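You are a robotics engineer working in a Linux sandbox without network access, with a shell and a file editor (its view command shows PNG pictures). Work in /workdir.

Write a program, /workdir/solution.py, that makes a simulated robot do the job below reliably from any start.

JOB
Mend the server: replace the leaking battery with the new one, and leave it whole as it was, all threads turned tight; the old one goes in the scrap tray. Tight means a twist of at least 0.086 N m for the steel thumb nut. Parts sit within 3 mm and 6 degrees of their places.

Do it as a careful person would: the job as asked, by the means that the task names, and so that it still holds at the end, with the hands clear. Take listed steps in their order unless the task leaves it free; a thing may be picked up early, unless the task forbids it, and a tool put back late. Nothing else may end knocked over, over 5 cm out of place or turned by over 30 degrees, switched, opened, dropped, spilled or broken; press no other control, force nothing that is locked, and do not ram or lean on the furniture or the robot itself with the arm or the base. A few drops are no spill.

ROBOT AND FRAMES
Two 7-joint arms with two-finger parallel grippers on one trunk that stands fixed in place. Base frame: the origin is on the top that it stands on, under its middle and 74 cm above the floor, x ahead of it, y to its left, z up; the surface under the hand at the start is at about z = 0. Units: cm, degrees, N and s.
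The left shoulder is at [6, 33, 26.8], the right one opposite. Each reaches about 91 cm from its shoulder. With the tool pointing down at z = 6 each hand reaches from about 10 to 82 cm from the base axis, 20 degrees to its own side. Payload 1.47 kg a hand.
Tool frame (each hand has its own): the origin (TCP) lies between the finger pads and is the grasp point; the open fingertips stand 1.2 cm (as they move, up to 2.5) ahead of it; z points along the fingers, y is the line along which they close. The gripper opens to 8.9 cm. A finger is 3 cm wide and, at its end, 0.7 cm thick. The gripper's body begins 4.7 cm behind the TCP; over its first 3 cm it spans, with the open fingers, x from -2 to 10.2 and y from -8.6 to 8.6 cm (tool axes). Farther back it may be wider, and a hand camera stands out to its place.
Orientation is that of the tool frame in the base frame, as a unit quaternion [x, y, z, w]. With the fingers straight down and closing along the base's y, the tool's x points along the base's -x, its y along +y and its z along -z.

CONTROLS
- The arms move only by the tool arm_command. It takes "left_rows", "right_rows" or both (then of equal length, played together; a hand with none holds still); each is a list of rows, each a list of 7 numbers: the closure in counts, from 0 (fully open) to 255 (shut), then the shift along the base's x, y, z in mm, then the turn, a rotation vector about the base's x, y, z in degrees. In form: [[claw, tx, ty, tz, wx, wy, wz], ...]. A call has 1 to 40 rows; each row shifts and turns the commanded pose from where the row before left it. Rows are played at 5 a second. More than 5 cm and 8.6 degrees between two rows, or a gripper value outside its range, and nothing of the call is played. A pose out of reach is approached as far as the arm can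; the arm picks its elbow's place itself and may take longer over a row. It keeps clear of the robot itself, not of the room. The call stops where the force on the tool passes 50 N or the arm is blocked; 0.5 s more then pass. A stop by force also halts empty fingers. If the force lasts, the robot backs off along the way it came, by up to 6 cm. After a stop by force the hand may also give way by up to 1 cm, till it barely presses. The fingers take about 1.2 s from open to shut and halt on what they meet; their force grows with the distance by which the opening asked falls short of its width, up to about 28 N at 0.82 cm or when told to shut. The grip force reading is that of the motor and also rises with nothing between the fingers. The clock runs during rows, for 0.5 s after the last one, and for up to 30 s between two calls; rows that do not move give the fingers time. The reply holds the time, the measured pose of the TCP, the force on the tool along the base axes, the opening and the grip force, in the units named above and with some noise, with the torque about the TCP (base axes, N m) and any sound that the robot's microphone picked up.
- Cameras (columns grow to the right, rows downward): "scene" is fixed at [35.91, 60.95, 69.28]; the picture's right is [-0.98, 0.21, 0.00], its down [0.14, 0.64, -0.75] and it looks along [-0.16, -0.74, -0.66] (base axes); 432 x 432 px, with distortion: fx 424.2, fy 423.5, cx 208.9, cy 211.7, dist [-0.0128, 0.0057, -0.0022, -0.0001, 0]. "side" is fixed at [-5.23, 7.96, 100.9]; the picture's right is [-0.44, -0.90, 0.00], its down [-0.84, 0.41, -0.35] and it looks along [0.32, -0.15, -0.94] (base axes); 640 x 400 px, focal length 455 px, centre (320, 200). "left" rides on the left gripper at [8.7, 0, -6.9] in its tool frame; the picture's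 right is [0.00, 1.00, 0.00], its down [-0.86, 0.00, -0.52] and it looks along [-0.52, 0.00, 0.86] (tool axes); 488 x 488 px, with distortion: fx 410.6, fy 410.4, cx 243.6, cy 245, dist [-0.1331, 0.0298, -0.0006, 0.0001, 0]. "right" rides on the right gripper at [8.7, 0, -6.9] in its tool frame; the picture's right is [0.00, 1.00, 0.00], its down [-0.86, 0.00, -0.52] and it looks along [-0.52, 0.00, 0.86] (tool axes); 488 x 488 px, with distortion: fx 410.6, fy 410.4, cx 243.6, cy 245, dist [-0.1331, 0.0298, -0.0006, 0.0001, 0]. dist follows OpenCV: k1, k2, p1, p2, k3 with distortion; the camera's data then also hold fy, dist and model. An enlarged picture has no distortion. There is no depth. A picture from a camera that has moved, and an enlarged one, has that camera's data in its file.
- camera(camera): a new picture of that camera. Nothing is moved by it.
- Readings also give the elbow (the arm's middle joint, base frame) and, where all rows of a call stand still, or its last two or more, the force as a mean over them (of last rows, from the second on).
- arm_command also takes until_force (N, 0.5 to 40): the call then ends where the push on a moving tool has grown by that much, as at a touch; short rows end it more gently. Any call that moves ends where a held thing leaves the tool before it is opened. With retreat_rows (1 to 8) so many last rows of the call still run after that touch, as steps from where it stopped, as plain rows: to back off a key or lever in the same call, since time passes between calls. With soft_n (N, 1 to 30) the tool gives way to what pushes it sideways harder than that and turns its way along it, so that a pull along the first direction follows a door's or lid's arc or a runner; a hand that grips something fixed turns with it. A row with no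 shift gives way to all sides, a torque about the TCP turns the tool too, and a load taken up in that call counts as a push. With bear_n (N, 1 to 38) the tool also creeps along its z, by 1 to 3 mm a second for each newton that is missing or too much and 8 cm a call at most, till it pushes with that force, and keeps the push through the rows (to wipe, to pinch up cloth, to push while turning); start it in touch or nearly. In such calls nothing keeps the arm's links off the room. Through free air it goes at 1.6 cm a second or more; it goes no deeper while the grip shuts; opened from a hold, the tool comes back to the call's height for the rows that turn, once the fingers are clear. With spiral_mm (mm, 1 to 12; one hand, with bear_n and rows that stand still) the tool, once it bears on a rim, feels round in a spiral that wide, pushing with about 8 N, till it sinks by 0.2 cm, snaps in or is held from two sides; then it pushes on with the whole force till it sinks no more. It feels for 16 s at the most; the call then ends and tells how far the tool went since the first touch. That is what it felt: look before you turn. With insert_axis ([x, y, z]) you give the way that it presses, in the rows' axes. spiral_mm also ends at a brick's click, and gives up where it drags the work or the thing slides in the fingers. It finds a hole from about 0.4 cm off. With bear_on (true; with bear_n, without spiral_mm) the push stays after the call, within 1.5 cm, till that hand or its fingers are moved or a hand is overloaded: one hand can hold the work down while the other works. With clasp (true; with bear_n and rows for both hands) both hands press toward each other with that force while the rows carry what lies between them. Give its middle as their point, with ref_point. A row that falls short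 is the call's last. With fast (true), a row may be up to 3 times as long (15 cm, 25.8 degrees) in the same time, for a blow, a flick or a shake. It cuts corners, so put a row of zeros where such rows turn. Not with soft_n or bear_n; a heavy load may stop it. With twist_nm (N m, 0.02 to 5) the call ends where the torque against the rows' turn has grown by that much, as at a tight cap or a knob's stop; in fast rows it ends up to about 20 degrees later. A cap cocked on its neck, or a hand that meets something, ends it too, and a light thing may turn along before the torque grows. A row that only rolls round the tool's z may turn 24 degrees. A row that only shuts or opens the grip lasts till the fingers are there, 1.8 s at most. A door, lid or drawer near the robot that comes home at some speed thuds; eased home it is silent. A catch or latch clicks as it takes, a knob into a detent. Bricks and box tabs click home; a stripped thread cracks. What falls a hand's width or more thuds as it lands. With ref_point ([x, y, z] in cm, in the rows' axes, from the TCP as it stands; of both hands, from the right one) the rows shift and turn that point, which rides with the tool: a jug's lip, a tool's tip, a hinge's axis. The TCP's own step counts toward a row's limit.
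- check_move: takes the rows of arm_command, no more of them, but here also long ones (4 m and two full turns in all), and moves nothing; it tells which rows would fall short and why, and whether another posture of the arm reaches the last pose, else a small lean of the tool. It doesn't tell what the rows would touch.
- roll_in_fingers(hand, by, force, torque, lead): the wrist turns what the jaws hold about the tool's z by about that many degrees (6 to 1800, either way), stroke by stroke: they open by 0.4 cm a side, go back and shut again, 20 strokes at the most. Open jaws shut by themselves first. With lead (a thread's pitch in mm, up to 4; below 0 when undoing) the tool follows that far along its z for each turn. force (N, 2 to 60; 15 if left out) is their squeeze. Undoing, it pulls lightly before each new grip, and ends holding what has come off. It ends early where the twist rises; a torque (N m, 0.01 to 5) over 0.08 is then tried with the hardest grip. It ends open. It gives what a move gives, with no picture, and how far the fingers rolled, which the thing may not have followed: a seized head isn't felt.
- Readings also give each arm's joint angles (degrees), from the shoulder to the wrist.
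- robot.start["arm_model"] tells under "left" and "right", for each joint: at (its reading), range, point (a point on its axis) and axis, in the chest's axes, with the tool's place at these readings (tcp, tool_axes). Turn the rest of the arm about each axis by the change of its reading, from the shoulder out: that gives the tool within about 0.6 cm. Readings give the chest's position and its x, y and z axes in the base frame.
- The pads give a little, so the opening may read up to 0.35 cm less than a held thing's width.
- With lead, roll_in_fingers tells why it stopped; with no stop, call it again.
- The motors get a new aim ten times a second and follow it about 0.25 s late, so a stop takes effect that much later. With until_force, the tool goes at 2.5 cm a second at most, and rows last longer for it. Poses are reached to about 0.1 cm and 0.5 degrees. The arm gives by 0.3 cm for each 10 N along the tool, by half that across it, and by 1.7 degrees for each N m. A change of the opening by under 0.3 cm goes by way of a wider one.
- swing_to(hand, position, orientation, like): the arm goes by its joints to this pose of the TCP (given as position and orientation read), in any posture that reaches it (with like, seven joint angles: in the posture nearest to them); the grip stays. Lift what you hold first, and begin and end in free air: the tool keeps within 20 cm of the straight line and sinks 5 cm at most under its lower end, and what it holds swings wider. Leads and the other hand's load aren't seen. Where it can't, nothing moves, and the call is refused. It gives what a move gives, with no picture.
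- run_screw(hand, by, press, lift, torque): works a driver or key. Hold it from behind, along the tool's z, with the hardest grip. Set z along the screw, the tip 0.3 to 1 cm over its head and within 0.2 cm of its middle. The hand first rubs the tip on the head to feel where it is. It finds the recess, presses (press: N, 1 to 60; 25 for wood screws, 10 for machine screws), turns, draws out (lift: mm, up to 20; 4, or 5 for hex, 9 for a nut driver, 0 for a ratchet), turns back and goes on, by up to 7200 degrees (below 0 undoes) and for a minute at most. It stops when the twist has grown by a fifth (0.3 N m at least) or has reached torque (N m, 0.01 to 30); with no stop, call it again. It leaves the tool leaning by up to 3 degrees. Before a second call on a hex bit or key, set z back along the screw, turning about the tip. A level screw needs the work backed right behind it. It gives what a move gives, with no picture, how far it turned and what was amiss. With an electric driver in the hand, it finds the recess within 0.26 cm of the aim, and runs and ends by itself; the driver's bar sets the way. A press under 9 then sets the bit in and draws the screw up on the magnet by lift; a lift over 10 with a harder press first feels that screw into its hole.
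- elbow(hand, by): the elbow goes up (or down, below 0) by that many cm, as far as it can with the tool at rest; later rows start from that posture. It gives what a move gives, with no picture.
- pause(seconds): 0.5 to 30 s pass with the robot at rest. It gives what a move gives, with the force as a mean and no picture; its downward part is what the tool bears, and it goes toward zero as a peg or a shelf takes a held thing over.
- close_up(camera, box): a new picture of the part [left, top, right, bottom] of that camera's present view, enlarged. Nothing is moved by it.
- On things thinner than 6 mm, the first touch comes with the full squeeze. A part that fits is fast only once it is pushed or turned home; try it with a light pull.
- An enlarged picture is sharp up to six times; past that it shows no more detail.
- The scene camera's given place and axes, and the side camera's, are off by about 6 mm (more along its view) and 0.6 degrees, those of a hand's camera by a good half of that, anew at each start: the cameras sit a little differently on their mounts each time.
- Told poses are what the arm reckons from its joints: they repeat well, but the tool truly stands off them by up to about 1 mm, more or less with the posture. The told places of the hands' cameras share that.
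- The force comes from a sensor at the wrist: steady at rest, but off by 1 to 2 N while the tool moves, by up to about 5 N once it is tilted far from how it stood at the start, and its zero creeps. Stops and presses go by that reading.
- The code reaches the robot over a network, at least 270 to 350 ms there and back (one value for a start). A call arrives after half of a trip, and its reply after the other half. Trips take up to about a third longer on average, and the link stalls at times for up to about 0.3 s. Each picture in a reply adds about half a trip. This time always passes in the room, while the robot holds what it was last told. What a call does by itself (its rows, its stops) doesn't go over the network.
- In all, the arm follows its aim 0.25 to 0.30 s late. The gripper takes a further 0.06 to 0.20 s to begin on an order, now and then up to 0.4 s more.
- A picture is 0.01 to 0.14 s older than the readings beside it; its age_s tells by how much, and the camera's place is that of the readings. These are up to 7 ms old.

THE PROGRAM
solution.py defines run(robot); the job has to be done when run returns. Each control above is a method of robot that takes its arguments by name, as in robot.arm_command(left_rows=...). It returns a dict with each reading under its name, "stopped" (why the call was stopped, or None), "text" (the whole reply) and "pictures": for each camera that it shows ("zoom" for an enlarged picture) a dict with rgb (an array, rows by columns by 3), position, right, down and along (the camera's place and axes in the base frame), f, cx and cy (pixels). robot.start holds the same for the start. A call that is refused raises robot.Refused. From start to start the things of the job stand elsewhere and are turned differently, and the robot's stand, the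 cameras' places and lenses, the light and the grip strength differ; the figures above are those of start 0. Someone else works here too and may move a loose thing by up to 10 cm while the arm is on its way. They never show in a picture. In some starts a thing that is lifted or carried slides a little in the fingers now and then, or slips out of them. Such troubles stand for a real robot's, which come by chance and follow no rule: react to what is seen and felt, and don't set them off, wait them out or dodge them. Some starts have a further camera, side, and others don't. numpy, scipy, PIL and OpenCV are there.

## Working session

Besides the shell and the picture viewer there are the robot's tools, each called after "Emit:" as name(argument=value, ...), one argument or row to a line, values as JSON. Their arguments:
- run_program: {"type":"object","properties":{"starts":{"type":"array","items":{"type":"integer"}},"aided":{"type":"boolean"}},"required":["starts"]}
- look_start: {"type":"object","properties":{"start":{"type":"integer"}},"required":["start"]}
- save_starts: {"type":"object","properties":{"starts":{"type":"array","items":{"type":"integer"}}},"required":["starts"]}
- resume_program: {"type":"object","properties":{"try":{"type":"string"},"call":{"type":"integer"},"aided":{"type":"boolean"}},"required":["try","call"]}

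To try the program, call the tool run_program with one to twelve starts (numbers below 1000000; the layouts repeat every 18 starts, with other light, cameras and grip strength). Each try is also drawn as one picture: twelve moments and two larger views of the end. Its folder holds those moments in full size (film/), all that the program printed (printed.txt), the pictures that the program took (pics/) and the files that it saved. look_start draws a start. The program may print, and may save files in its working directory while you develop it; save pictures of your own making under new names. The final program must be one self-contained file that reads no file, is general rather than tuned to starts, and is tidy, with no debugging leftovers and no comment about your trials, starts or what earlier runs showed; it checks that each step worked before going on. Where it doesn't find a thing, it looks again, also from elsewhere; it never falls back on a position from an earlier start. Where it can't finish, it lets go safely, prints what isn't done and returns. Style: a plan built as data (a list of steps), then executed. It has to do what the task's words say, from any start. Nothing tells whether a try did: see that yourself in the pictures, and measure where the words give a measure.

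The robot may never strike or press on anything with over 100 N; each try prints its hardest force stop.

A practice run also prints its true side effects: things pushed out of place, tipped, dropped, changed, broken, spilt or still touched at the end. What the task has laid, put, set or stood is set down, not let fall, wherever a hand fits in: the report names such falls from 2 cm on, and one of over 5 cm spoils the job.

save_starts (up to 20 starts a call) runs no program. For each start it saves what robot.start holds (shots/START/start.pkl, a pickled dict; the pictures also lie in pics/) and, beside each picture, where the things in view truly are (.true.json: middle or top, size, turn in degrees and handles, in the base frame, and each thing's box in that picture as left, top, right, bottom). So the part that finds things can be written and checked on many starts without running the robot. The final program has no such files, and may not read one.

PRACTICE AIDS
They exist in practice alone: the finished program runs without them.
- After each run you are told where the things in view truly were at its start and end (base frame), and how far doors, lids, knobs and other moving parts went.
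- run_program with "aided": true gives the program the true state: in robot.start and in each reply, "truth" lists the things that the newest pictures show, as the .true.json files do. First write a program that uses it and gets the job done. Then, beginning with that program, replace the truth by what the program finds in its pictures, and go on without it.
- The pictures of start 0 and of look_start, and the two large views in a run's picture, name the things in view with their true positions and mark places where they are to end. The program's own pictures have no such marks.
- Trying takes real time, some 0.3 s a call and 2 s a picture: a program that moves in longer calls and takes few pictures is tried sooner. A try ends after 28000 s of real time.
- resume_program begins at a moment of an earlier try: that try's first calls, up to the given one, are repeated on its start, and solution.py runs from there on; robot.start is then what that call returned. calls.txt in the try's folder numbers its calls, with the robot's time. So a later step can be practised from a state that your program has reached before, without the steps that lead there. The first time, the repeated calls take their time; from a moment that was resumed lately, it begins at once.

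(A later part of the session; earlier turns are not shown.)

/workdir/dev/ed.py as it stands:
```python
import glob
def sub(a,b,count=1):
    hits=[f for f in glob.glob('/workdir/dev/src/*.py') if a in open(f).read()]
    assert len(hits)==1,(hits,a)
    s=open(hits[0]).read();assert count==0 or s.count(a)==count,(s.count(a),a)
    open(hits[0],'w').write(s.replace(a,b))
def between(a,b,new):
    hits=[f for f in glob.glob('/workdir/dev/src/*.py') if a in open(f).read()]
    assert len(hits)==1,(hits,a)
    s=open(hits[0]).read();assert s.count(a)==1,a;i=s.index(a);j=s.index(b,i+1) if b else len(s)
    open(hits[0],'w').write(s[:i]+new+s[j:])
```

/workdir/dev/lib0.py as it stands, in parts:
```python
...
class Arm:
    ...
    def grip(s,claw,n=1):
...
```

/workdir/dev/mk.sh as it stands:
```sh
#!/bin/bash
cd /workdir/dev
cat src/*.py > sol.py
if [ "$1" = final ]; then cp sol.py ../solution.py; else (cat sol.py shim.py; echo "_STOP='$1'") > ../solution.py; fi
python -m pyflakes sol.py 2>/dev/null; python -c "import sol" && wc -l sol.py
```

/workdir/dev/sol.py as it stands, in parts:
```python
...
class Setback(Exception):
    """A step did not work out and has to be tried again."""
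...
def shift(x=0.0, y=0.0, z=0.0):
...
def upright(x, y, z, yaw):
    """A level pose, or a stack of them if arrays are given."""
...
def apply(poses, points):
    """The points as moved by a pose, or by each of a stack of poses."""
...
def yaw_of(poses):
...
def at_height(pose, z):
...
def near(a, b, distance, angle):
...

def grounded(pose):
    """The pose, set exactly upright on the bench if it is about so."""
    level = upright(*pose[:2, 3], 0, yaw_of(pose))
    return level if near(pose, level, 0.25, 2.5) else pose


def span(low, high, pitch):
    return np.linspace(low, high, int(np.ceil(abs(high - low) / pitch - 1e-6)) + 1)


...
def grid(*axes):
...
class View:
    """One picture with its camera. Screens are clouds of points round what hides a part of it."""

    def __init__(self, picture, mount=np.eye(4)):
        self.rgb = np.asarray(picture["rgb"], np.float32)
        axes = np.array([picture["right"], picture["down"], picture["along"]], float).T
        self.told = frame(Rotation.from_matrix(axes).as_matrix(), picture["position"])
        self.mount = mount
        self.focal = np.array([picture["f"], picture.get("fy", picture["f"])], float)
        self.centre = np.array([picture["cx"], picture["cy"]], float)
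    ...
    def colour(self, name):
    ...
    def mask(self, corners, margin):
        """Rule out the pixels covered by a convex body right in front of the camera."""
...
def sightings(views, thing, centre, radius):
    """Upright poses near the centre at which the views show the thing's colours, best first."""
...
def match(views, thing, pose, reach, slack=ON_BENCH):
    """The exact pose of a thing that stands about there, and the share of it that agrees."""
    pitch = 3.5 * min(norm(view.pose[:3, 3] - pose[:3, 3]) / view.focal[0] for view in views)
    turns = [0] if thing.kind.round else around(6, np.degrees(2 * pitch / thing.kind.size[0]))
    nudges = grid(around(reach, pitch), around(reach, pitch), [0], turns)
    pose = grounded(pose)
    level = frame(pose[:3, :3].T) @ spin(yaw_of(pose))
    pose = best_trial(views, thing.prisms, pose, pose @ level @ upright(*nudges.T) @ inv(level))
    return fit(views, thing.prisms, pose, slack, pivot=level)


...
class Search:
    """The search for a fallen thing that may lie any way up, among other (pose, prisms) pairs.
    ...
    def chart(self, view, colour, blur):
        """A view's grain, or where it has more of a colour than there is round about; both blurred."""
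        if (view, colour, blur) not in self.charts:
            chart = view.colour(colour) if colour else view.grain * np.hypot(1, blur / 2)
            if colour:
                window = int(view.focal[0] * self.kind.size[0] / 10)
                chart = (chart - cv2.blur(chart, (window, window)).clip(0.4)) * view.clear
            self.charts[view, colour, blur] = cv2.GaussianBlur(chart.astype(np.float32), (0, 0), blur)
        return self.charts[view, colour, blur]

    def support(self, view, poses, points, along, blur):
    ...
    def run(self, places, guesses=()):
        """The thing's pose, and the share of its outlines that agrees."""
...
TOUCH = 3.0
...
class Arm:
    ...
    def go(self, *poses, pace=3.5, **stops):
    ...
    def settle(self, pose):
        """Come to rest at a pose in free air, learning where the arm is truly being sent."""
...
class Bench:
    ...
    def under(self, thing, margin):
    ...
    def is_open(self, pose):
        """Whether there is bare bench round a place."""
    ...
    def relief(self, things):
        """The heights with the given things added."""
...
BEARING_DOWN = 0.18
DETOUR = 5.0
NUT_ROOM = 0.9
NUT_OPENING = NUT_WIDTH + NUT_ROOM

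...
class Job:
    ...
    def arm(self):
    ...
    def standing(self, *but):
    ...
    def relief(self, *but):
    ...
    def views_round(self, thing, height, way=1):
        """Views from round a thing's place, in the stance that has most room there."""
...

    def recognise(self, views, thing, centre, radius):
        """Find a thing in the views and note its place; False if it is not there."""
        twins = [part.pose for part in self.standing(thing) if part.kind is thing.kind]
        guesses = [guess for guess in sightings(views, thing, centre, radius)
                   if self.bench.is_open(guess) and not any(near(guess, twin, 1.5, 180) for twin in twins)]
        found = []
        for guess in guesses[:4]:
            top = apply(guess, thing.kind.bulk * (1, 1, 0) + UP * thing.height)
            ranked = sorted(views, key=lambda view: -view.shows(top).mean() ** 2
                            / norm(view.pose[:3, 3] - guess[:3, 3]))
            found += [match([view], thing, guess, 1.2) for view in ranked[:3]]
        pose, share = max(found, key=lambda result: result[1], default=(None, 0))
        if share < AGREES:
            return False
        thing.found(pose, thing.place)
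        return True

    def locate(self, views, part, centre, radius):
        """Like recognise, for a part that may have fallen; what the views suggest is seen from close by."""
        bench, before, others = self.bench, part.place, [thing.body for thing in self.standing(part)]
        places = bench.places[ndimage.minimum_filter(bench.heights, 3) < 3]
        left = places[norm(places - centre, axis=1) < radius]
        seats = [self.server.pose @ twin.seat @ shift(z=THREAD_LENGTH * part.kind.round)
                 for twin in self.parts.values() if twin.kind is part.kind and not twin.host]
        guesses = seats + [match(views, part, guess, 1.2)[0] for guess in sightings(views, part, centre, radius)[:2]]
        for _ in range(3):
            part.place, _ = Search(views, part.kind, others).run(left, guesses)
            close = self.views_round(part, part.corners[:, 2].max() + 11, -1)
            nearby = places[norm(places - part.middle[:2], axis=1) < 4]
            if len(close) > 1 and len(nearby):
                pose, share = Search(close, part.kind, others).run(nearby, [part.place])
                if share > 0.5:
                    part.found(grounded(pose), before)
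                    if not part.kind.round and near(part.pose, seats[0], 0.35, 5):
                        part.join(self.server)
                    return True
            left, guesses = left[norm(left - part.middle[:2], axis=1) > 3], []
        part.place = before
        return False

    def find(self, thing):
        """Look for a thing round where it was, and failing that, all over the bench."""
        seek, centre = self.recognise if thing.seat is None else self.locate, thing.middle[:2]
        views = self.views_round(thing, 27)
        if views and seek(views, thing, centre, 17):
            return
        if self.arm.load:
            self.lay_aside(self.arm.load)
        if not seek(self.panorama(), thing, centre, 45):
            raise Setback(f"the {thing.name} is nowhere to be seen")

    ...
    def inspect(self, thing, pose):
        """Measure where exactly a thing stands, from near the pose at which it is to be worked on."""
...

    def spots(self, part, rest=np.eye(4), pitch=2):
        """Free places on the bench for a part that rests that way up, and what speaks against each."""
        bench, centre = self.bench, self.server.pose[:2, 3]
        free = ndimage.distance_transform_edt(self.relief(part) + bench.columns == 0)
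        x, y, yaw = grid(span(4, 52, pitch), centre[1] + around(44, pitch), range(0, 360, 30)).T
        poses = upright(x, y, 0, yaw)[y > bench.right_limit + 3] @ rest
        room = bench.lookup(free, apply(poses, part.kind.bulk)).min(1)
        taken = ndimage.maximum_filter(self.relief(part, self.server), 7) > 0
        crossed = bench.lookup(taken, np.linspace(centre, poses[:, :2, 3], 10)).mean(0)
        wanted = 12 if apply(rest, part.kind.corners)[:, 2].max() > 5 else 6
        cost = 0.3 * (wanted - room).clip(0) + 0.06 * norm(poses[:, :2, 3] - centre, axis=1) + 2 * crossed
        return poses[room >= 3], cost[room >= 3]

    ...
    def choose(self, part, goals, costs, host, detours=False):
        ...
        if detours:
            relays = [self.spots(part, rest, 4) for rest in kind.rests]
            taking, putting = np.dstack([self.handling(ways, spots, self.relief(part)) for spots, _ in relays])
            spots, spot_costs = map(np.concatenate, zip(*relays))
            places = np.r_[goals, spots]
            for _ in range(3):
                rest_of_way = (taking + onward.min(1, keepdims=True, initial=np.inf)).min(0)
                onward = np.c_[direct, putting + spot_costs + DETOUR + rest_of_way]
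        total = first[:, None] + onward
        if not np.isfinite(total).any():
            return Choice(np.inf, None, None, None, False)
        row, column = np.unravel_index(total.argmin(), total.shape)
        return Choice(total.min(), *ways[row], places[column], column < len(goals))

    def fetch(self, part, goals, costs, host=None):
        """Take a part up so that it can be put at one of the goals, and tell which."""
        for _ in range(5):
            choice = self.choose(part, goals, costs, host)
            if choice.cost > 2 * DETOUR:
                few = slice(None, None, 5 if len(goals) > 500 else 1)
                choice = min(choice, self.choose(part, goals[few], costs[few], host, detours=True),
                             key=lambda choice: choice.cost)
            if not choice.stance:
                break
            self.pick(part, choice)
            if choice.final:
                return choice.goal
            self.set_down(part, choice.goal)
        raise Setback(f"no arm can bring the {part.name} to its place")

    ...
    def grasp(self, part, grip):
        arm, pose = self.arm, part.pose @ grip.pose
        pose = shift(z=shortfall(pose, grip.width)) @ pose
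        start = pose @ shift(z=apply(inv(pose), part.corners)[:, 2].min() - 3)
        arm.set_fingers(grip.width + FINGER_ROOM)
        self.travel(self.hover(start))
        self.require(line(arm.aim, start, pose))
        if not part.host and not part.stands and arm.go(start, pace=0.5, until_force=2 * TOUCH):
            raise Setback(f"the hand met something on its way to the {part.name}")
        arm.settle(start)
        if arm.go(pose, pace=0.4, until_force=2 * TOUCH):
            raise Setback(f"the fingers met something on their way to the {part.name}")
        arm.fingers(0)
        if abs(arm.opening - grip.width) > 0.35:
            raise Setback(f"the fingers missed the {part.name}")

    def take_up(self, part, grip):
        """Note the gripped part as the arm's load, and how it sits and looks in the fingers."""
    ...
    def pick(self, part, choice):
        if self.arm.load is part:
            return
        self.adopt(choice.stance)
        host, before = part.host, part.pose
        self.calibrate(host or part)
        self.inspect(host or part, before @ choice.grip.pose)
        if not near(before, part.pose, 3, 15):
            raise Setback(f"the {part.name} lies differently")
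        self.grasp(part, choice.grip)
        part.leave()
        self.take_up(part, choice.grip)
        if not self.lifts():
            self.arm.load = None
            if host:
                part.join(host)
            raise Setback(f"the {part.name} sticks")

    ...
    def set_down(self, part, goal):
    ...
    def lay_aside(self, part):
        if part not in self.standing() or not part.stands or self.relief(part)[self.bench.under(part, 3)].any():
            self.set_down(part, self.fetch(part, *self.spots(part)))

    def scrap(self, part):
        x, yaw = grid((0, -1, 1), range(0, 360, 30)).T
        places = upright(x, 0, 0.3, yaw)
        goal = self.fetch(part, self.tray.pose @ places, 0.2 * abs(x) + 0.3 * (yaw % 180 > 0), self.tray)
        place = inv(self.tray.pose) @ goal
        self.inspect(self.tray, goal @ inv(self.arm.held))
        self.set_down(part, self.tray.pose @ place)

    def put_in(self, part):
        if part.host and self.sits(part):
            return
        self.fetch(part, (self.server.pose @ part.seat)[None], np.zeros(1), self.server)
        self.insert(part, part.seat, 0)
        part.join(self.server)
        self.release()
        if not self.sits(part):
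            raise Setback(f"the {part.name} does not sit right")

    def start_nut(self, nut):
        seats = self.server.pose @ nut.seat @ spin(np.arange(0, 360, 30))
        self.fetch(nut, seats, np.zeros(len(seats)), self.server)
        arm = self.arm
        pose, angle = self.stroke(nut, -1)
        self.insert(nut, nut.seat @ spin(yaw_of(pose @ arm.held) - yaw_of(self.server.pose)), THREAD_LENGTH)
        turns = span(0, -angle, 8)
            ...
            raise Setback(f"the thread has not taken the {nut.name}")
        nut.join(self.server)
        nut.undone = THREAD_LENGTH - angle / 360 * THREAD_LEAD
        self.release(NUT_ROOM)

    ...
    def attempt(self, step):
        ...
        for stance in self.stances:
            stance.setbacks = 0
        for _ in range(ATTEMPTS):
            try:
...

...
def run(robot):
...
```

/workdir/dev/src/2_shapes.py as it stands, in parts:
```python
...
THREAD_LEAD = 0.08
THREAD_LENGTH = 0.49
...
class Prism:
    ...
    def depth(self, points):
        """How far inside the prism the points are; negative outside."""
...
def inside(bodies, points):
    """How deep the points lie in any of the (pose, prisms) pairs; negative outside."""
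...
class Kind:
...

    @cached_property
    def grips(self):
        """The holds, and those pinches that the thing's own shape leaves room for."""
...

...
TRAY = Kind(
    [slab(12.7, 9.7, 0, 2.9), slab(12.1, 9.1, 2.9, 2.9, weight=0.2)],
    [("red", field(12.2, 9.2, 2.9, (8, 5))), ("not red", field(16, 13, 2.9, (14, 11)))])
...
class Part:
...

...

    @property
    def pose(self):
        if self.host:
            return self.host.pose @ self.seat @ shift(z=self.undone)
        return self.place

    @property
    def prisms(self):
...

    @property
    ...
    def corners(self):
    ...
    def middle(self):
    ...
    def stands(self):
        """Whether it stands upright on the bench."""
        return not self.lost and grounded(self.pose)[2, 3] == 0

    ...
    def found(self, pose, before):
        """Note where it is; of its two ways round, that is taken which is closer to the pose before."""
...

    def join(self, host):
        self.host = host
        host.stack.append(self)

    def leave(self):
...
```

```bash
cd /workdir/dev; python - <<'E'
from ed import *
between('def grounded(pose):','def span(','')
sub('''    @cached_property
    def grips(self):''','''    def grounded(self, pose):
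        """The pose, set exactly upright on the bench if it is about so."""
        level = upright(*(pose @ self.middle)[:2, 3], 0, yaw_of(pose))
        strays = norm(apply(pose, self.corners) - apply(level, self.corners), axis=1)
        return level if strays.max() < 0.4 and abs(pose[2, 3]) < 0.25 else pose

    @cached_property
    def grips(self):''')
sub("grounded(self.pose)[2, 3] == 0","self.kind.grounded(self.pose)[2, 3] == 0")
sub("    pose = grounded(pose)\n","    pose = thing.kind.grounded(pose)\n")
sub('''            chart = view.colour(colour) if colour else view.grain * np.hypot(1, blur / 2)
            if colour:
                window = int(view.focal[0] * self.kind.size[0] / 10)
                chart = (chart - cv2.blur(chart, (window, window)).clip(0.4)) * view.clear
''','''            if colour:
                chart, window = view.colour(colour), int(view.focal[0] * self.kind.size[0] / 10)
                chart = (chart - cv2.blur(chart, (window, window)).clip(0.4)) * view.clear
            else:
                chart = view.grain * view.clear[..., None] * np.hypot(1, blur / 2)
''')
between('    def recognise(self','        found = []\n','''    def twins(self, thing):
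        return [part for part in self.parts.values() if part.kind is thing.kind and part is not thing]

    def recognise(self, views, thing, centre, radius):
        """Find a thing in the views and note its place; False if it is not there."""
        guesses = [guess for guess in sightings(views, thing, centre, radius) if self.bench.is_open(guess)]
''')
between('    def locate(self','    def find(self','''    def search(self, views, part, places, guesses):
        for view, twin in itertools.product(views, self.twins(part)):
            view.mask(twin.corners, 2)
        return Search(views, part.kind, [thing.body for thing in self.standing(part)]).run(places, guesses)

    def locate(self, views, part, centre, radius):
        """Like recognise, for a part that may have fallen; what the views suggest is seen from close by."""
        before, undone = part.place, THREAD_LENGTH * part.kind.round
        seat = self.server.pose @ part.seat @ shift(z=undone)
        places = self.bench.places[ndimage.minimum_filter(self.bench.heights, 3) < 3]
        left = places[norm(places - centre, axis=1) < radius]
        guesses = [seat, *(match(views, part, guess, 1.2)[0] for guess in sightings(views, part, centre, radius)[:3])]
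        for _ in range(3):
            part.place, _ = self.search(views, part, left, guesses)
            close = self.views_round(part, part.corners[:, 2].max() + 11, -1)
            nearby = places[norm(places - part.middle[:2], axis=1) < 4]
            if len(close) > 1 and len(nearby):
                pose, share = self.search(close, part, nearby, [part.place])
                if share > 0.5:
                    part.found(part.kind.grounded(pose), before)
                    if pose[2, 2] > 0.98 and near(part.pose, seat, 0.35, 180 if part.kind.round else 5):
                        part.join(self.server, undone)
                    return True
            left, guesses = left[norm(left - part.middle[:2], axis=1) > 3], []
        part.place = before
        return False

''')
sub('''    def join(self, host):
        self.host = host
''','''    def join(self, host, undone=0.0):
        self.host, self.undone = host, undone
''')
sub('''        nut.join(self.server)
        nut.undone = THREAD_LENGTH - angle / 360 * THREAD_LEAD
''','''        nut.join(self.server, THREAD_LENGTH - angle / 360 * THREAD_LEAD)
''')
sub('''        total = first[:, None] + onward
''','''        total = first[:, None] + onward
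        if host and not (arm.load is part or part.square):
            total[:, :len(goals)] = np.inf
''')
sub('''    @property
    def face(self):''','''    @property
    def square(self):
        """Whether it stands or sits so that its pose can be told exactly."""
        return bool(self.host) or self.stands

    @property
    def face(self):''')
sub('''        if not part.host and not part.stands and arm.go(start, pace=0.5, until_force=2 * TOUCH):
            raise Setback(f"the hand met something on its way to the {part.name}")
        arm.settle(start)
        if arm.go(pose, pace=0.4, until_force=2 * TOUCH):
            raise Setback(f"the fingers met something on their way to the {part.name}")
''','''        if part.square:
            arm.settle(start)
        if arm.go(start, pose, pace=0.4, until_force=2 * TOUCH):
            self.stance.balks.append(pose)
            raise Setback(f"the hand met something on its way to the {part.name}")
''')
sub('''        self.grasp(part, choice.grip)
        part.leave()
        self.take_up(part, choice.grip)
''','''        grip = choice.grip._replace(exact=choice.grip.exact and part.square)
        self.grasp(part, grip)
        part.leave()
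        self.take_up(part, grip)
''')
sub('''            if not choice.stance:
                break
            self.pick(part, choice)
''','''            crowding = [other for other in self.standing(self.server, self.tray)
                        if other.stands and self.crowded(other)]
            if choice.cost > BLOCKED and crowding and not (self.arm.load or part.square):
                self.lay_aside(crowding[0])
                continue
            if not choice.stance:
                break
            self.pick(part, choice)
''')
sub('''        if part not in self.standing() or not part.stands or self.relief(part)[self.bench.under(part, 3)].any():
''','''        if part not in self.standing() or not part.stands or self.crowded(part):
''')
sub('''    def spots(self, part''','''    def crowded(self, part):
        """Whether another thing of the job is close to the part."""
        round_it = self.bench.under(part, 2.5)
        return any((round_it & self.bench.under(other, 0)).any() for other in self.standing(part))

    def spots(self, part''')
sub("DETOUR = 5.0\n","DETOUR = 5.0\nBLOCKED = 45.0\n")
between('    def scrap(self','    def put_in(','''    def scrap(self, part):
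        if part in self.standing() and TRAY.prisms[0].depth(apply(inv(self.tray.pose), part.corners)).min() > -0.1:
            return
        x, yaw = grid((0, -1, 1), range(0, 360, 30)).T
        places = upright(x, 0, 0.3, yaw)
        goal = self.fetch(part, self.tray.pose @ places, 0.2 * abs(x) + 0.3 * (yaw % 180 > 0), self.tray)
        place = inv(self.tray.pose) @ goal
        self.inspect(self.tray, goal @ inv(self.arm.held))
        self.set_down(part, self.tray.pose @ place)
        self.inspect(part, self.arm.aim)

''')
sub('''            stance.setbacks = 0
''','''            stance.balks, stance.setbacks = [], 0
''')
sub('"""One picture with its camera. Screens are clouds of points round what hides a part of it."""','"""One picture with its camera; mount corrects the camera\'s told pose."""')
E
grep -n "balk" src/*.py; ./mk.sh ""
```

```text
src/4_arm.py:184:        self.balks, self.setbacks = [], 0
src/4_arm.py:235:        for balk in self.balks:
src/4_arm.py:236:            alike = ((norm(poses[..., :2, 3] - balk[:2, 3], axis=-1) < 4)
src/4_arm.py:237:                     & (abs(wrap(yaw_of(poses) - yaw_of(balk))) < 30))
src/5_job.py:101:            self.stance.balks.append(path[-1])
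src/5_job.py:405:            self.stance.balks.append(pose)
src/5_job.py:530:            self.stance.balks += poses
src/5_job.py:704:            stance.balks, stance.setbacks = [], 0
1910 sol.py
```

```bash
cd /workdir/dev; python - <<'E'
from ed import *
between('    def scrap(self','    def put_in(','''    def scrapped(self, part):
        return (part in self.standing()
                and inside([(self.tray.pose, TRAY.prisms)], part.corners * (1, 1, 0.5)).min() > -0.1)

    def scrap(self, part):
        if not self.scrapped(part):
            x, yaw = grid((0, -1, 1), range(0, 360, 30)).T
            places = upright(x, 0, 0.3, yaw)
            goal = self.fetch(part, self.tray.pose @ places, 0.2 * abs(x) + 0.3 * (yaw % 180 > 0), self.tray)
            place = inv(self.tray.pose) @ goal
            self.inspect(self.tray, goal @ inv(self.arm.held))
            self.set_down(part, self.tray.pose @ place)
            self.inspect(part, at_height(self.arm.aim, 0))
        if not self.scrapped(part):
            raise Setback(f"the {part.name} does not lie in the tray")

''')
E
./mk.sh ""; for d in ../runs/020_*; do echo $d $(grep -m2 SETBACK $d/log.txt | cut -c11-70); done
```

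```text
1915 sol.py
../runs/020_start10
../runs/020_start18 the main board is not where it was
../runs/020_start19 the left nut slipped out of the fingers the fingers met something on their way to the left nut
../runs/020_start20 the drive board slipped out of the fingers the drive board is nowhere to be seen
../runs/020_start21 the new battery lies differently
../runs/020_start22 the right arm cannot reach there the battery clamp slipped out of the fingers
../runs/020_start23 the views of the server do not agree the views of the server do not agree
../runs/020_start30 the drive board did not come to rest at the right height the new battery is not where it was
../runs/020_start33 no arm can bring the new battery to its place no arm can bring the new battery to its place
../runs/020_start35 the main board is not where it was
../runs/020_start47 no arm can bring the main board to its place no arm can bring the main board to its place
../runs/020_start7 the new battery lies differently the new battery does not go into the server
```

Emit:
run_program(
  starts=[19,20,22,23,33,47,7,30,24,26,27,31],
  aided=true,
)

```text
start 19: the program ran to its end; ended at 726 s after 387 calls; force stops 0; side effects: none; picture: runs/025_start19/film.png
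truly, at the start (base frame, cm): server base middle [30.1, 20.5, 4.4], turned -127.0 degrees; new battery middle [18.3, 11.0, 1.0], turned -60.0 degrees; server cover middle [30.1, 20.5, 5.7], turned -127.0 degrees; steel thumb nut middle [33.4, 24.9, 8.5], turned -127.0 degrees; steel thumb nut middle [26.8, 16.1, 8.5], turned -127.0 degrees; scrap tray top [16.5, -12.4, 0.3], turned 36.0 degrees; coffee mug middle [47.1, 57.0, 4.8], turned 168.0 degrees; server leaflet middle [54.8, 25.2, 13.3], turned -89.0 degrees; scrap tray middle [16.5, -12.4, 1.5], turned 36.0 degrees; pen pot middle [71.5, 58.0, 4.9], turned -90.0 degrees
truly, at the end (base frame, cm): server base middle [30.0, 20.6, 4.4], turned -126.0 degrees; new battery middle [18.3, 11.0, 1.0], turned -60.0 degrees; main board middle [47.9, -7.6, 1.1], turned 150.0 degrees; drive board middle [30.0, 0.6, 0.8], turned 0.0 degrees; server cover middle [28.0, 50.6, 4.7], turned 0.0 degrees; steel thumb nut middle [35.9, 10.5, 0.7], turned -74.0 degrees; steel thumb nut middle [36.0, 34.6, 0.7], turned 62.0 degrees; leaking battery middle [16.5, -12.4, 1.4], turned 36.0 degrees; scrap tray top [16.5, -12.4, 0.3], turned 36.0 degrees; scrap tray middle [16.5, -12.4, 1.5], turned 36.0 degrees; server leaflet middle [54.8, 25.2, 13.3], turned -89.0 degrees
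^^^^^^^^^^^^^^^^^^^^^^^^^^^^^^^^^^^^^
  File "solution.py", line 1543, in fetch
    self.pick(part, choice)
    ~~~~~~~~~^^^^^^^^^^^^^^
  File "solution.py", line 1595, in pick
    self.grasp(part, grip)
    ~~~~~~~~~~^^^^^^^^^^^^
  File "solution.py", line 1941, in w
    if pre: L(' >',name,*map(_f,a[k:k+nargs]))
            ~^^^^^^^^^^^^^^^^^^^^^^^^^^^^^^^^^
  File "solution.py", line 1925, in _f
    if isinstance(x,Grip): return 'G%.1f%s'%(x.width,'E'*x.exact)
                                                     ~~~^~~~~~~~
TypeError: can't multiply sequence by non-int of type 'numpy.bool'

setbacks: ['#114 the left nut slipped out of the fingers', '#223 the drive board slipped out of the fingers', '#297 the main board slipped out of the fingers', '#382 the new battery lies differently'] cpu 41 wall 827

start 20: the program ran to its end; ended at 669 s after 352 calls; force stops 0; side effects: none; picture: runs/025_start20/film.png
truly, at the start (base frame, cm): server base middle [17.4, 11.0, 4.4], turned -142.0 degrees; new battery middle [30.2, 9.6, 1.0], turned -100.0 degrees; main board middle [17.4, 11.0, 4.9], turned -142.0 degrees; server cover middle [17.4, 11.0, 5.7], turned -142.0 degrees; steel thumb nut middle [21.8, 14.4, 8.5], turned -142.0 degrees; steel thumb nut middle [13.1, 7.6, 8.5], turned -142.0 degrees; leaking battery middle [17.4, 11.0, 2.0], turned -142.0 degrees; scrap tray top [21.4, -26.1, 0.3], turned 31.0 degrees; server leaflet middle [56.4, -4.8, 13.3], turned -83.0 degrees; coffee mug middle [47.1, 47.0, 4.8], turned 168.0 degrees; scrap tray middle [21.4, -26.1, 1.5], turned 31.0 degrees; pen pot middle [71.5, 48.0, 4.9], turned -90.0 degrees
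truly, at the end (base frame, cm): server base middle [17.5, 11.1, 4.4], turned -141.0 degrees; new battery middle [30.2, 9.6, 1.0], turned -100.0 degrees; main board middle [34.1, -10.9, 1.1], turned -120.0 degrees; drive board middle [18.2, -10.9, 0.8], turned 0.0 degrees; server cover middle [36.0, 29.2, 4.7], turned 0.0 degrees; steel thumb nut middle [20.1, -0.9, 0.7], turned -75.0 degrees; steel thumb nut middle [30.1, -0.9, 0.7], turned 19.0 degrees; leaking battery middle [22.3, -25.4, 1.4], turned -149.0 degrees; scrap tray top [21.4, -26.1, 0.3], turned 31.0 degrees; server leaflet middle [56.4, -4.8, 13.3], turned -83.0 degrees; scrap tray middle [21.4, -26.1, 1.5], turned 31.0 degrees
^^^^^^^^^^^^^^^^^^^^^^^^^^^^^^^^^^^^^
  File "solution.py", line 1543, in fetch
    self.pick(part, choice)
    ~~~~~~~~~^^^^^^^^^^^^^^
  File "solution.py", line 1595, in pick
    self.grasp(part, grip)
    ~~~~~~~~~~^^^^^^^^^^^^
  File "solution.py", line 1941, in w
    if pre: L(' >',name,*map(_f,a[k:k+nargs]))
            ~^^^^^^^^^^^^^^^^^^^^^^^^^^^^^^^^^
  File "solution.py", line 1925, in _f
    if isinstance(x,Grip): return 'G%.1f%s'%(x.width,'E'*x.exact)
                                                     ~~~^~~~~~~~
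TypeError: can't multiply sequence by non-int of type 'numpy.bool'

setbacks: ['#280 the leaking battery slipped out of the fingers', '#347 the new battery lies differently'] cpu 24 wall 785

start 22: the program ran to its end; ended at 664 s after 340 calls; force stops 0; side effects: none; picture: runs/025_start22/film.png
truly, at the start (base frame, cm): server base middle [26.2, -25.9, 4.4], turned -73.0 degrees; new battery middle [9.4, -18.7, 1.0], turned 9.0 degrees; server cover middle [26.2, -25.9, 5.7], turned -73.0 degrees; steel thumb nut middle [24.6, -20.6, 8.5], turned -73.0 degrees; steel thumb nut middle [27.8, -31.2, 8.5], turned -73.0 degrees; scrap tray top [16.5, -48.8, 0.3], turned -6.0 degrees; server leaflet middle [52.1, -25.7, 13.3], turned -106.0 degrees; scrap tray middle [16.5, -48.8, 1.5], turned -6.0 degrees; box file middle [59.5, -75.0, 18.0], turned -90.0 degrees; coffee mug middle [42.1, 22.0, 4.8], turned 168.0 degrees
truly, at the end (base frame, cm): server base middle [26.1, -26.1, 4.4], turned -72.0 degrees; new battery middle [9.4, -18.7, 1.0], turned 9.0 degrees; battery clamp middle [48.0, 5.9, 1.4], turned -30.0 degrees; main board middle [36.0, -4.2, 1.1], turned -150.0 degrees; drive board middle [18.0, -8.1, 0.8], turned -120.0 degrees; server cover middle [25.9, 6.0, 4.7], turned 0.0 degrees; steel thumb nut middle [34.1, -15.9, 0.7], turned 109.0 degrees; steel thumb nut middle [25.9, -10.0, 0.7], turned 90.0 degrees
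^^^^^^^^^^^^^^^^^^^^^^^^^^^^^^^^^^^^^
  File "solution.py", line 1543, in fetch
    self.pick(part, choice)
    ~~~~~~~~~^^^^^^^^^^^^^^
  File "solution.py", line 1595, in pick
    self.grasp(part, grip)
    ~~~~~~~~~~^^^^^^^^^^^^
  File "solution.py", line 1941, in w
    if pre: L(' >',name,*map(_f,a[k:k+nargs]))
            ~^^^^^^^^^^^^^^^^^^^^^^^^^^^^^^^^^
  File "solution.py", line 1925, in _f
    if isinstance(x,Grip): return 'G%.1f%s'%(x.width,'E'*x.exact)
                                                     ~~~^~~~~~~~
TypeError: can't multiply sequence by non-int of type 'numpy.bool'

setbacks: ['#332 the right arm cannot reach there', '#335 the right arm cannot reach there'] cpu 17 wall 765

start 23: the program ran to its end; ended at 489 s after 329 calls; force stops 0; side effects: none; picture: runs/025_start23/film.png
truly, at the start (base frame, cm): server base middle [11.3, 13.3, 4.4], turned -120.0 degrees; new battery middle [16.1, -8.8, 1.0], turned -55.0 degrees; main board middle [11.3, 13.3, 4.9], turned -120.0 degrees; server cover middle [11.3, 13.3, 5.7], turned -120.0 degrees; steel thumb nut middle [14.0, 18.0, 8.5], turned -120.0 degrees; steel thumb nut middle [8.5, 8.5, 8.5], turned -120.0 degrees; scrap tray top [29.5, 15.3, 0.3], turned 135.0 degrees; server leaflet middle [60.9, 3.2, 13.3], turned -89.0 degrees; coffee mug middle [47.1, 52.0, 4.8], turned 168.0 degrees; scrap tray middle [29.5, 15.3, 1.5], turned 135.0 degrees
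truly, at the end (base frame, cm): server base middle [11.3, 13.3, 4.4], turned -120.0 degrees; new battery middle [16.1, -8.8, 1.0], turned -55.0 degrees; main board middle [11.3, 13.3, 4.9], turned -120.0 degrees; server cover middle [11.3, 13.3, 5.7], turned -120.0 degrees; steel thumb nut middle [14.0, 18.0, 8.5], turned -120.0 degrees; steel thumb nut middle [8.5, 8.5, 8.5], turned -120.0 degrees; scrap tray top [29.5, 15.3, 0.3], turned 135.0 degrees; scrap tray middle [29.5, 15.3, 1.5], turned 135.0 degrees; server leaflet middle [60.9, 3.2, 13.3], turned -89.0 degrees
Stopped: the left hand has no room to turn the left nut. Not done: unscrew the left nut and lay it aside; unscrew the right nut and lay it aside; lay the cover aside; lay the drive board aside; lay the main board aside; lay the battery clamp aside; put the leaking battery in the scrap tray; put in the new battery; put back the battery clamp; put back the main board; put back the drive board; put back the cover; screw the left nut on tight; screw the right nut on tight; take the hands clear.
setbacks: ['#117 the server is not where it was', '#140 the server is not where it was', '#191 the right hand has no room to turn the left nut', '#218 the right hand has no room to turn the left nut', '#228 the server is not where it was', '#259 the server is not where it was', '#290 the server is not where it was', '#325 the left hand has no room to turn the left nut'] cpu 18 wall 471

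start 33: the program ran to its end; ended at 772 s after 388 calls; force stops 0; side effects: none; picture: runs/025_start33/film.png
truly, at the start (base frame, cm): server base middle [22.8, -21.6, 4.4], turned -77.0 degrees; new battery middle [21.1, -37.0, 1.0], turned -16.0 degrees; server cover middle [22.8, -21.6, 5.7], turned -77.0 degrees; steel thumb nut middle [21.6, -16.2, 8.5], turned -77.0 degrees; steel thumb nut middle [24.0, -26.9, 8.5], turned -77.0 degrees; server leaflet middle [48.4, -19.3, 13.3], turned -102.0 degrees; coffee mug middle [47.0, 17.0, 4.8], turned 168.0 degrees
truly, at the end (base frame, cm): server base middle [22.6, -21.5, 4.4], turned -77.0 degrees; new battery middle [21.1, -37.0, 1.0], turned -16.0 degrees; battery clamp middle [31.9, -21.6, 1.4], turned -90.0 degrees; main board middle [36.0, 18.3, 1.1], turned -180.0 degrees; drive board middle [16.0, -5.7, 0.8], turned -120.0 degrees; server cover middle [24.0, 8.4, 4.7], turned 0.0 degrees; steel thumb nut middle [32.1, -11.6, 0.7], turned 149.0 degrees; steel thumb nut middle [24.0, -7.7, 0.7], turned 150.0 degrees; leaking battery middle [14.9, -51.9, 1.4], turned 152.0 degrees; server leaflet middle [48.4, -19.3, 13.3], turned -102.0 degrees; coffee mug middle [47.8, 17.0, 4.8], turned 165.0 degrees
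Stopped: the right arm cannot reach there. Not done: put in the new battery; put back the battery clamp; put back the main board; put back the drive board; put back the cover; screw the left nut on tight; screw the right nut on tight; take the hands clear.
setbacks: ['#338 the new battery lies differently', '#344 the right arm cannot reach there', '#353 the right arm cannot reach there', '#359 the right arm cannot reach there', '#378 the right arm cannot reach there', '#384 the right arm cannot reach there'] cpu 44 wall 889

start 47: the program ran to its end; ended at 810 s after 423 calls; force stops 0; side effects: none; picture: runs/025_start47/film.png
truly, at the start (base frame, cm): server base middle [21.5, -36.3, 4.4], turned -95.0 degrees; new battery middle [9.9, -50.8, 1.0], turned 177.0 degrees; server cover middle [21.5, -36.3, 5.7], turned -95.0 degrees; steel thumb nut middle [22.0, -30.9, 8.5], turned -95.0 degrees; steel thumb nut middle [21.0, -41.8, 8.5], turned -95.0 degrees; scrap tray top [28.7, -56.6, 0.3], turned 9.0 degrees; coffee mug middle [47.1, 7.0, 4.8], turned 168.0 degrees; scrap tray middle [28.7, -56.6, 1.5], turned 9.0 degrees
truly, at the end (base frame, cm): server base middle [21.6, -36.4, 4.4], turned -95.0 degrees; new battery middle [9.9, -50.8, 1.0], turned 177.0 degrees; battery clamp middle [34.1, -44.3, 1.4], turned 30.0 degrees; main board middle [13.9, -72.3, 1.1], turned -60.0 degrees; drive board middle [14.0, -18.3, 0.8], turned 150.0 degrees; server cover middle [26.0, -6.3, 4.7], turned -150.0 degrees; steel thumb nut middle [34.0, -36.4, 0.7], turned -4.0 degrees; steel thumb nut middle [30.0, -24.4, 0.7], turned 3.0 degrees; leaking battery middle [28.6, -56.8, 1.4], turned -171.0 degrees; scrap tray top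 [28.7, -56.6, 0.3], turned 9.0 degrees; scrap tray middle [28.7, -56.6, 1.5], turned 9.0 degrees; server leaflet middle [53.1, -45.0, 13.3], turned -108.0 degrees
^^^^^^^^^^^^^^^^^^^^^^^^^^^^^^^^^^^^^
  File "solution.py", line 1543, in fetch
    self.pick(part, choice)
    ~~~~~~~~~^^^^^^^^^^^^^^
  File "solution.py", line 1595, in pick
    self.grasp(part, grip)
    ~~~~~~~~~~^^^^^^^^^^^^
  File "solution.py", line 1941, in w
    if pre: L(' >',name,*map(_f,a[k:k+nargs]))
            ~^^^^^^^^^^^^^^^^^^^^^^^^^^^^^^^^^
  File "solution.py", line 1925, in _f
    if isinstance(x,Grip): return 'G%.1f%s'%(x.width,'E'*x.exact)
                                                     ~~~^~~~~~~~
TypeError: can't multiply sequence by non-int of type 'numpy.bool'

setbacks: ['#263 the right arm cannot reach there', '#265 the right arm did not get there', '#281 the right arm cannot reach there', '#284 the right arm cannot reach there', '#309 the right arm cannot reach there', '#337 the right arm cannot reach there', '#362 the right arm cannot reach there', '#368 the right arm cannot reach there', '#370 the right arm did not get there', '#418 the new battery lies differently'] cpu 18 wall 986

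start 7: the program ran to its end; ended at 661 s after 353 calls; force stops 0; side effects: none; picture: runs/025_start7/film.png
truly, at the start (base frame, cm): server base middle [27.2, 17.0, 4.4], turned -143.0 degrees; new battery middle [24.7, -2.7, 1.0], turned -42.0 degrees; main board middle [27.2, 17.0, 4.9], turned -143.0 degrees; server cover middle [27.2, 17.0, 5.7], turned -143.0 degrees; steel thumb nut middle [31.5, 20.4, 8.5], turned -143.0 degrees; steel thumb nut middle [22.8, 13.7, 8.5], turned -143.0 degrees; scrap tray top [16.6, -15.8, 0.3], turned 10.0 degrees; coffee mug middle [47.1, 52.0, 4.8], turned 168.0 degrees; server leaflet middle [51.9, 13.0, 13.3], turned -76.0 degrees; pen pot middle [71.5, 53.0, 4.9], turned -90.0 degrees
truly, at the end (base frame, cm): server base middle [27.1, 17.0, 4.4], turned -141.0 degrees; new battery middle [24.7, -2.7, 1.0], turned -42.0 degrees; battery clamp middle [26.0, 29.1, 1.4], turned -150.0 degrees; main board middle [12.0, 58.9, 1.1], turned -60.0 degrees; drive board middle [35.9, -7.0, 0.8], turned -90.0 degrees; server cover middle [30.0, 42.9, 4.7], turned 30.0 degrees; steel thumb nut middle [31.9, 7.0, 0.7], turned -88.0 degrees; steel thumb nut middle [16.0, 6.9, 0.7], turned -129.0 degrees; leaking battery middle [16.7, -15.9, 1.4], turned 8.0 degrees; scrap tray top [16.6, -15.8, 0.3], turned 10.0 degrees; scrap tray middle [16.6, -15.8, 1.5], turned 10.0 degrees; server leaflet middle [51.9, 13.0, 13.3], turned -76.0 degrees
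^^^^^^^^^^^^^^^^^^^^^^^^^^^^^^^^^^^^^
  File "solution.py", line 1543, in fetch
    self.pick(part, choice)
    ~~~~~~~~~^^^^^^^^^^^^^^
  File "solution.py", line 1595, in pick
    self.grasp(part, grip)
    ~~~~~~~~~~^^^^^^^^^^^^
  File "solution.py", line 1941, in w
    if pre: L(' >',name,*map(_f,a[k:k+nargs]))
            ~^^^^^^^^^^^^^^^^^^^^^^^^^^^^^^^^^
  File "solution.py", line 1925, in _f
    if isinstance(x,Grip): return 'G%.1f%s'%(x.width,'E'*x.exact)
                                                     ~~~^~~~~~~~
TypeError: can't multiply sequence by non-int of type 'numpy.bool'

setbacks: ['#190 the server is not where it was', '#348 the new battery lies differently'] cpu 16 wall 777

start 30: the program ran to its end; ended at 702 s after 362 calls; force stops 0; side effects: none; picture: runs/025_start30/film.png
truly, at the start (base frame, cm): server base middle [12.4, -12.7, 4.4], turned -58.0 degrees; new battery middle [30.4, -22.6, 1.0], turned 76.0 degrees; server cover middle [12.4, -12.7, 5.7], turned -58.0 degrees; steel thumb nut middle [9.5, -8.0, 8.5], turned -58.0 degrees; steel thumb nut middle [15.2, -17.4, 8.5], turned -58.0 degrees; scrap tray top [23.3, -38.4, 0.3], turned -14.0 degrees; server leaflet middle [52.7, -17.1, 13.3], turned -107.0 degrees; box file middle [64.5, -70.0, 18.0], turned -90.0 degrees; scrap tray middle [23.3, -38.4, 1.5], turned -14.0 degrees; coffee mug middle [47.0, 27.0, 4.8], turned 168.0 degrees
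truly, at the end (base frame, cm): server base middle [12.3, -12.6, 4.4], turned -57.0 degrees; new battery middle [30.4, -22.6, 1.0], turned 76.0 degrees; battery clamp middle [25.9, -16.5, 1.4], turned 60.0 degrees; main board middle [14.0, 7.5, 1.1], turned -120.0 degrees; drive board middle [34.0, -4.6, 0.8], turned -30.0 degrees; server cover middle [32.0, 11.4, 4.7], turned -30.0 degrees; steel thumb nut middle [22.0, -8.6, 0.7], turned -22.0 degrees; steel thumb nut middle [18.0, -0.5, 0.7], turned -125.0 degrees; leaking battery middle [23.1, -38.5, 1.4], turned -134.0 degrees; scrap tray top [23.3, -38.4, 0.3], turned -14.0 degrees; scrap tray middle [23.3, -38.4, 1.5], turned -14.0 degrees; server leaflet middle [52.7, -17.1, 13.3], turned -107.0 degrees
^^^^^^^^^^^^^^^^^^^^^^^^^^^^^^^^^^^^^
  File "solution.py", line 1543, in fetch
    self.pick(part, choice)
    ~~~~~~~~~^^^^^^^^^^^^^^
  File "solution.py", line 1595, in pick
    self.grasp(part, grip)
    ~~~~~~~~~~^^^^^^^^^^^^
  File "solution.py", line 1941, in w
    if pre: L(' >',name,*map(_f,a[k:k+nargs]))
            ~^^^^^^^^^^^^^^^^^^^^^^^^^^^^^^^^^
  File "solution.py", line 1925, in _f
    if isinstance(x,Grip): return 'G%.1f%s'%(x.width,'E'*x.exact)
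                                                     ~~~^~~~~~~~
TypeError: can't multiply sequence by non-int of type 'numpy.bool'

setbacks: [] cpu 18 wall 866

start 24: the program ran to its end; ended at 85 s after 61 calls; force stops 0; side effects: none; picture: runs/025_start24/film.png
truly, at the start (base frame, cm): server base middle [31.3, 13.9, 4.4], turned -50.0 degrees; new battery middle [12.0, 6.1, 1.0], turned -144.0 degrees; main board middle [31.3, 13.9, 4.9], turned -50.0 degrees; server cover middle [31.3, 13.9, 5.7], turned -50.0 degrees; steel thumb nut middle [27.8, 18.1, 8.5], turned -50.0 degrees; steel thumb nut middle [34.9, 9.7, 8.5], turned -50.0 degrees; scrap tray top [22.0, -24.1, 0.3], turned -26.0 degrees; server leaflet middle [52.6, 3.2, 13.3], turned -84.0 degrees; scrap tray middle [22.0, -24.1, 1.5], turned -26.0 degrees
truly, at the end (base frame, cm): server base middle [31.3, 13.9, 4.4], turned -50.0 degrees; new battery middle [12.0, 6.1, 1.0], turned -144.0 degrees; server cover middle [31.3, 13.9, 5.7], turned -50.0 degrees; steel thumb nut middle [27.8, 18.1, 8.5], turned -50.0 degrees; steel thumb nut middle [34.9, 9.7, 8.5], turned -50.0 degrees; scrap tray top [22.0, -24.1, 0.3], turned -26.0 degrees
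Could not clear up: the right arm cannot reach there.
Stopped: the right arm cannot reach there. Not done: find the server, the new battery and the scrap tray; unscrew the left nut and lay it aside; unscrew the right nut and lay it aside; lay the cover aside; lay the drive board aside; lay the main board aside; lay the battery clamp aside; put the leaking battery in the scrap tray; put in the new battery; put back the battery clamp; put back the main board; put back the drive board; put back the cover; screw the left nut on tight; screw the right nut on tight; take the hands clear.
setbacks: ['#40 the right arm cannot reach there', '#43 the right arm cannot reach there', '#46 the right arm cannot reach there', '#49 the right arm cannot reach there', '#52 the right arm cannot reach there', '#55 the right arm cannot reach there', '#58 the right arm cannot reach there', '#61 the right arm cannot reach there'] cpu 1 wall 79

start 26: the program ran to its end; ended at 566 s after 297 calls; force stops 0; side effects: none; picture: runs/025_start26/film.png
truly, at the start (base frame, cm): server base middle [16.7, -7.3, 4.4], turned -168.0 degrees; new battery middle [31.2, -13.4, 1.0], turned 166.0 degrees; battery clamp middle [16.7, -7.3, 2.4], turned -168.0 degrees; main board middle [16.7, -7.3, 4.9], turned -168.0 degrees; server cover middle [16.7, -7.3, 5.7], turned -168.0 degrees; steel thumb nut middle [22.1, -6.2, 8.5], turned -168.0 degrees; steel thumb nut middle [11.3, -8.5, 8.5], turned -168.0 degrees; scrap tray top [28.8, -24.2, 0.3], turned -15.0 degrees; server leaflet middle [52.9, -15.5, 13.3], turned -76.0 degrees; box file middle [64.5, -70.0, 18.0], turned -90.0 degrees; scrap tray middle [28.8, -24.2, 1.5], turned -15.0 degrees; coffee mug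 middle [47.1, 27.0, 4.8], turned 168.0 degrees
truly, at the end (base frame, cm): server base middle [16.6, -7.2, 4.4], turned -167.0 degrees; new battery middle [31.2, -13.4, 1.0], turned 166.0 degrees; battery clamp middle [16.0, -19.2, 1.4], turned -120.0 degrees; main board middle [46.0, 12.9, 1.1], turned 30.0 degrees; drive board middle [32.0, 0.9, 0.8], turned 90.0 degrees; server cover middle [30.0, 18.8, 4.7], turned -30.0 degrees; steel thumb nut middle [22.0, 4.7, 0.7], turned 53.0 degrees; steel thumb nut middle [14.1, 6.8, 0.7], turned 6.0 degrees; leaking battery middle [28.9, -24.3, 1.4], turned 165.0 degrees; scrap tray top [28.8, -24.2, 0.3], turned -15.0 degrees; scrap tray middle [28.8, -24.2, 1.5], turned -15.0 degrees; server leaflet middle [52.9, -15.5, 13.3], turned -76.0 degrees
^^^^^^^^^^^^^^^^^^^^^^^^^^^^^^^^^^^^^
  File "solution.py", line 1543, in fetch
    self.pick(part, choice)
    ~~~~~~~~~^^^^^^^^^^^^^^
  File "solution.py", line 1595, in pick
    self.grasp(part, grip)
    ~~~~~~~~~~^^^^^^^^^^^^
  File "solution.py", line 1941, in w
    if pre: L(' >',name,*map(_f,a[k:k+nargs]))
            ~^^^^^^^^^^^^^^^^^^^^^^^^^^^^^^^^^
  File "solution.py", line 1925, in _f
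    if isinstance(x,Grip): return 'G%.1f%s'%(x.width,'E'*x.exact)
                                                     ~~~^~~~~~~~
TypeError: can't multiply sequence by non-int of type 'numpy.bool'

setbacks: [] cpu 15 wall 659

start 27: the program ran to its end; ended at 582 s after 287 calls; force stops 0; side effects: none; picture: runs/025_start27/film.png
truly, at the start (base frame, cm): server base middle [31.7, 22.6, 4.4], turned -78.0 degrees; new battery middle [21.7, 9.7, 1.0], turned 83.0 degrees; main board middle [31.7, 22.6, 4.9], turned -78.0 degrees; server cover middle [31.7, 22.6, 5.7], turned -78.0 degrees; steel thumb nut middle [30.6, 28.0, 8.5], turned -78.0 degrees; steel thumb nut middle [32.8, 17.2, 8.5], turned -78.0 degrees; server leaflet middle [52.6, 15.7, 13.3], turned -96.0 degrees; coffee mug middle [47.1, 57.0, 4.8], turned 168.0 degrees
truly, at the end (base frame, cm): server base middle [31.7, 22.6, 4.4], turned -77.0 degrees; new battery middle [21.7, 9.7, 1.0], turned 83.0 degrees; battery clamp middle [36.1, -15.5, 1.4], turned 0.0 degrees; main board middle [8.1, 60.5, 1.1], turned -60.0 degrees; drive board middle [23.9, -3.5, 0.8], turned -30.0 degrees; server cover middle [30.0, 46.5, 4.7], turned 30.0 degrees; steel thumb nut middle [36.0, 36.7, 0.7], turned 28.0 degrees; steel thumb nut middle [32.1, 6.7, 0.7], turned -77.0 degrees; leaking battery middle [15.9, -15.5, 1.4], turned -35.0 degrees; scrap tray top [16.0, -15.5, 0.3], turned -37.0 degrees; scrap tray middle [16.0, -15.5, 1.5], turned -37.0 degrees; server leaflet middle [52.6, 15.7, 13.3], turned -96.0 degrees
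^^^^^^^^^^^^^^^^^^^^^^^^^^^^^^^^^^^^^
  File "solution.py", line 1543, in fetch
    self.pick(part, choice)
    ~~~~~~~~~^^^^^^^^^^^^^^
  File "solution.py", line 1595, in pick
    self.grasp(part, grip)
    ~~~~~~~~~~^^^^^^^^^^^^
  File "solution.py", line 1941, in w
    if pre: L(' >',name,*map(_f,a[k:k+nargs]))
            ~^^^^^^^^^^^^^^^^^^^^^^^^^^^^^^^^^
  File "solution.py", line 1925, in _f
    if isinstance(x,Grip): return 'G%.1f%s'%(x.width,'E'*x.exact)
                                                     ~~~^~~~~~~~
TypeError: can't multiply sequence by non-int of type 'numpy.bool'

setbacks: [] cpu 13 wall 729

start 31: the program ran to its end; ended at 209 s after 147 calls; force stops 0; side effects: none; picture: runs/025_start31/film.png
truly, at the start (base frame, cm): server base middle [36.0, 13.0, 4.4], turned -145.0 degrees; new battery middle [27.2, 0.0, 1.0], turned 128.0 degrees; main board middle [36.0, 13.0, 4.9], turned -145.0 degrees; server cover middle [36.0, 13.0, 5.7], turned -145.0 degrees; steel thumb nut middle [40.5, 16.2, 8.5], turned -145.0 degrees; steel thumb nut middle [31.5, 9.9, 8.5], turned -145.0 degrees; leaking battery middle [36.0, 13.0, 2.0], turned -145.0 degrees; scrap tray top [26.1, -23.1, 0.3], turned 11.0 degrees; server leaflet middle [57.4, -5.1, 13.3], turned -93.0 degrees; coffee mug middle [47.0, 47.0, 4.8], turned 168.0 degrees; scrap tray middle [26.1, -23.1, 1.5], turned 11.0 degrees
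truly, at the end (base frame, cm): server base middle [36.0, 13.0, 4.4], turned -145.0 degrees; new battery middle [27.2, 0.0, 1.0], turned 128.0 degrees; main board middle [36.0, 13.0, 4.9], turned -145.0 degrees; server cover middle [36.0, 13.0, 5.7], turned -145.0 degrees; steel thumb nut middle [40.5, 16.2, 8.5], turned -145.0 degrees; steel thumb nut middle [31.5, 9.9, 8.5], turned -145.0 degrees; leaking battery middle [36.0, 13.0, 2.0], turned -145.0 degrees; scrap tray top [26.1, -23.1, 0.3], turned 11.0 degrees
Could not clear up: the left arm cannot reach there.
Stopped: the left arm cannot reach there. Not done: unscrew the left nut and lay it aside; unscrew the right nut and lay it aside; lay the cover aside; lay the drive board aside; lay the main board aside; lay the battery clamp aside; put the leaking battery in the scrap tray; put in the new battery; put back the battery clamp; put back the main board; put back the drive board; put back the cover; screw the left nut on tight; screw the right nut on tight; take the hands clear.
setbacks: ['#100 the server is not where it was', '#123 the server is not where it was', '#132 the left arm cannot reach there', '#135 the left arm cannot reach there', '#138 the left arm cannot reach there', '#141 the left arm cannot reach there', '#144 the left arm cannot reach there', '#147 the left arm cannot reach there'] cpu 10 wall 199
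```

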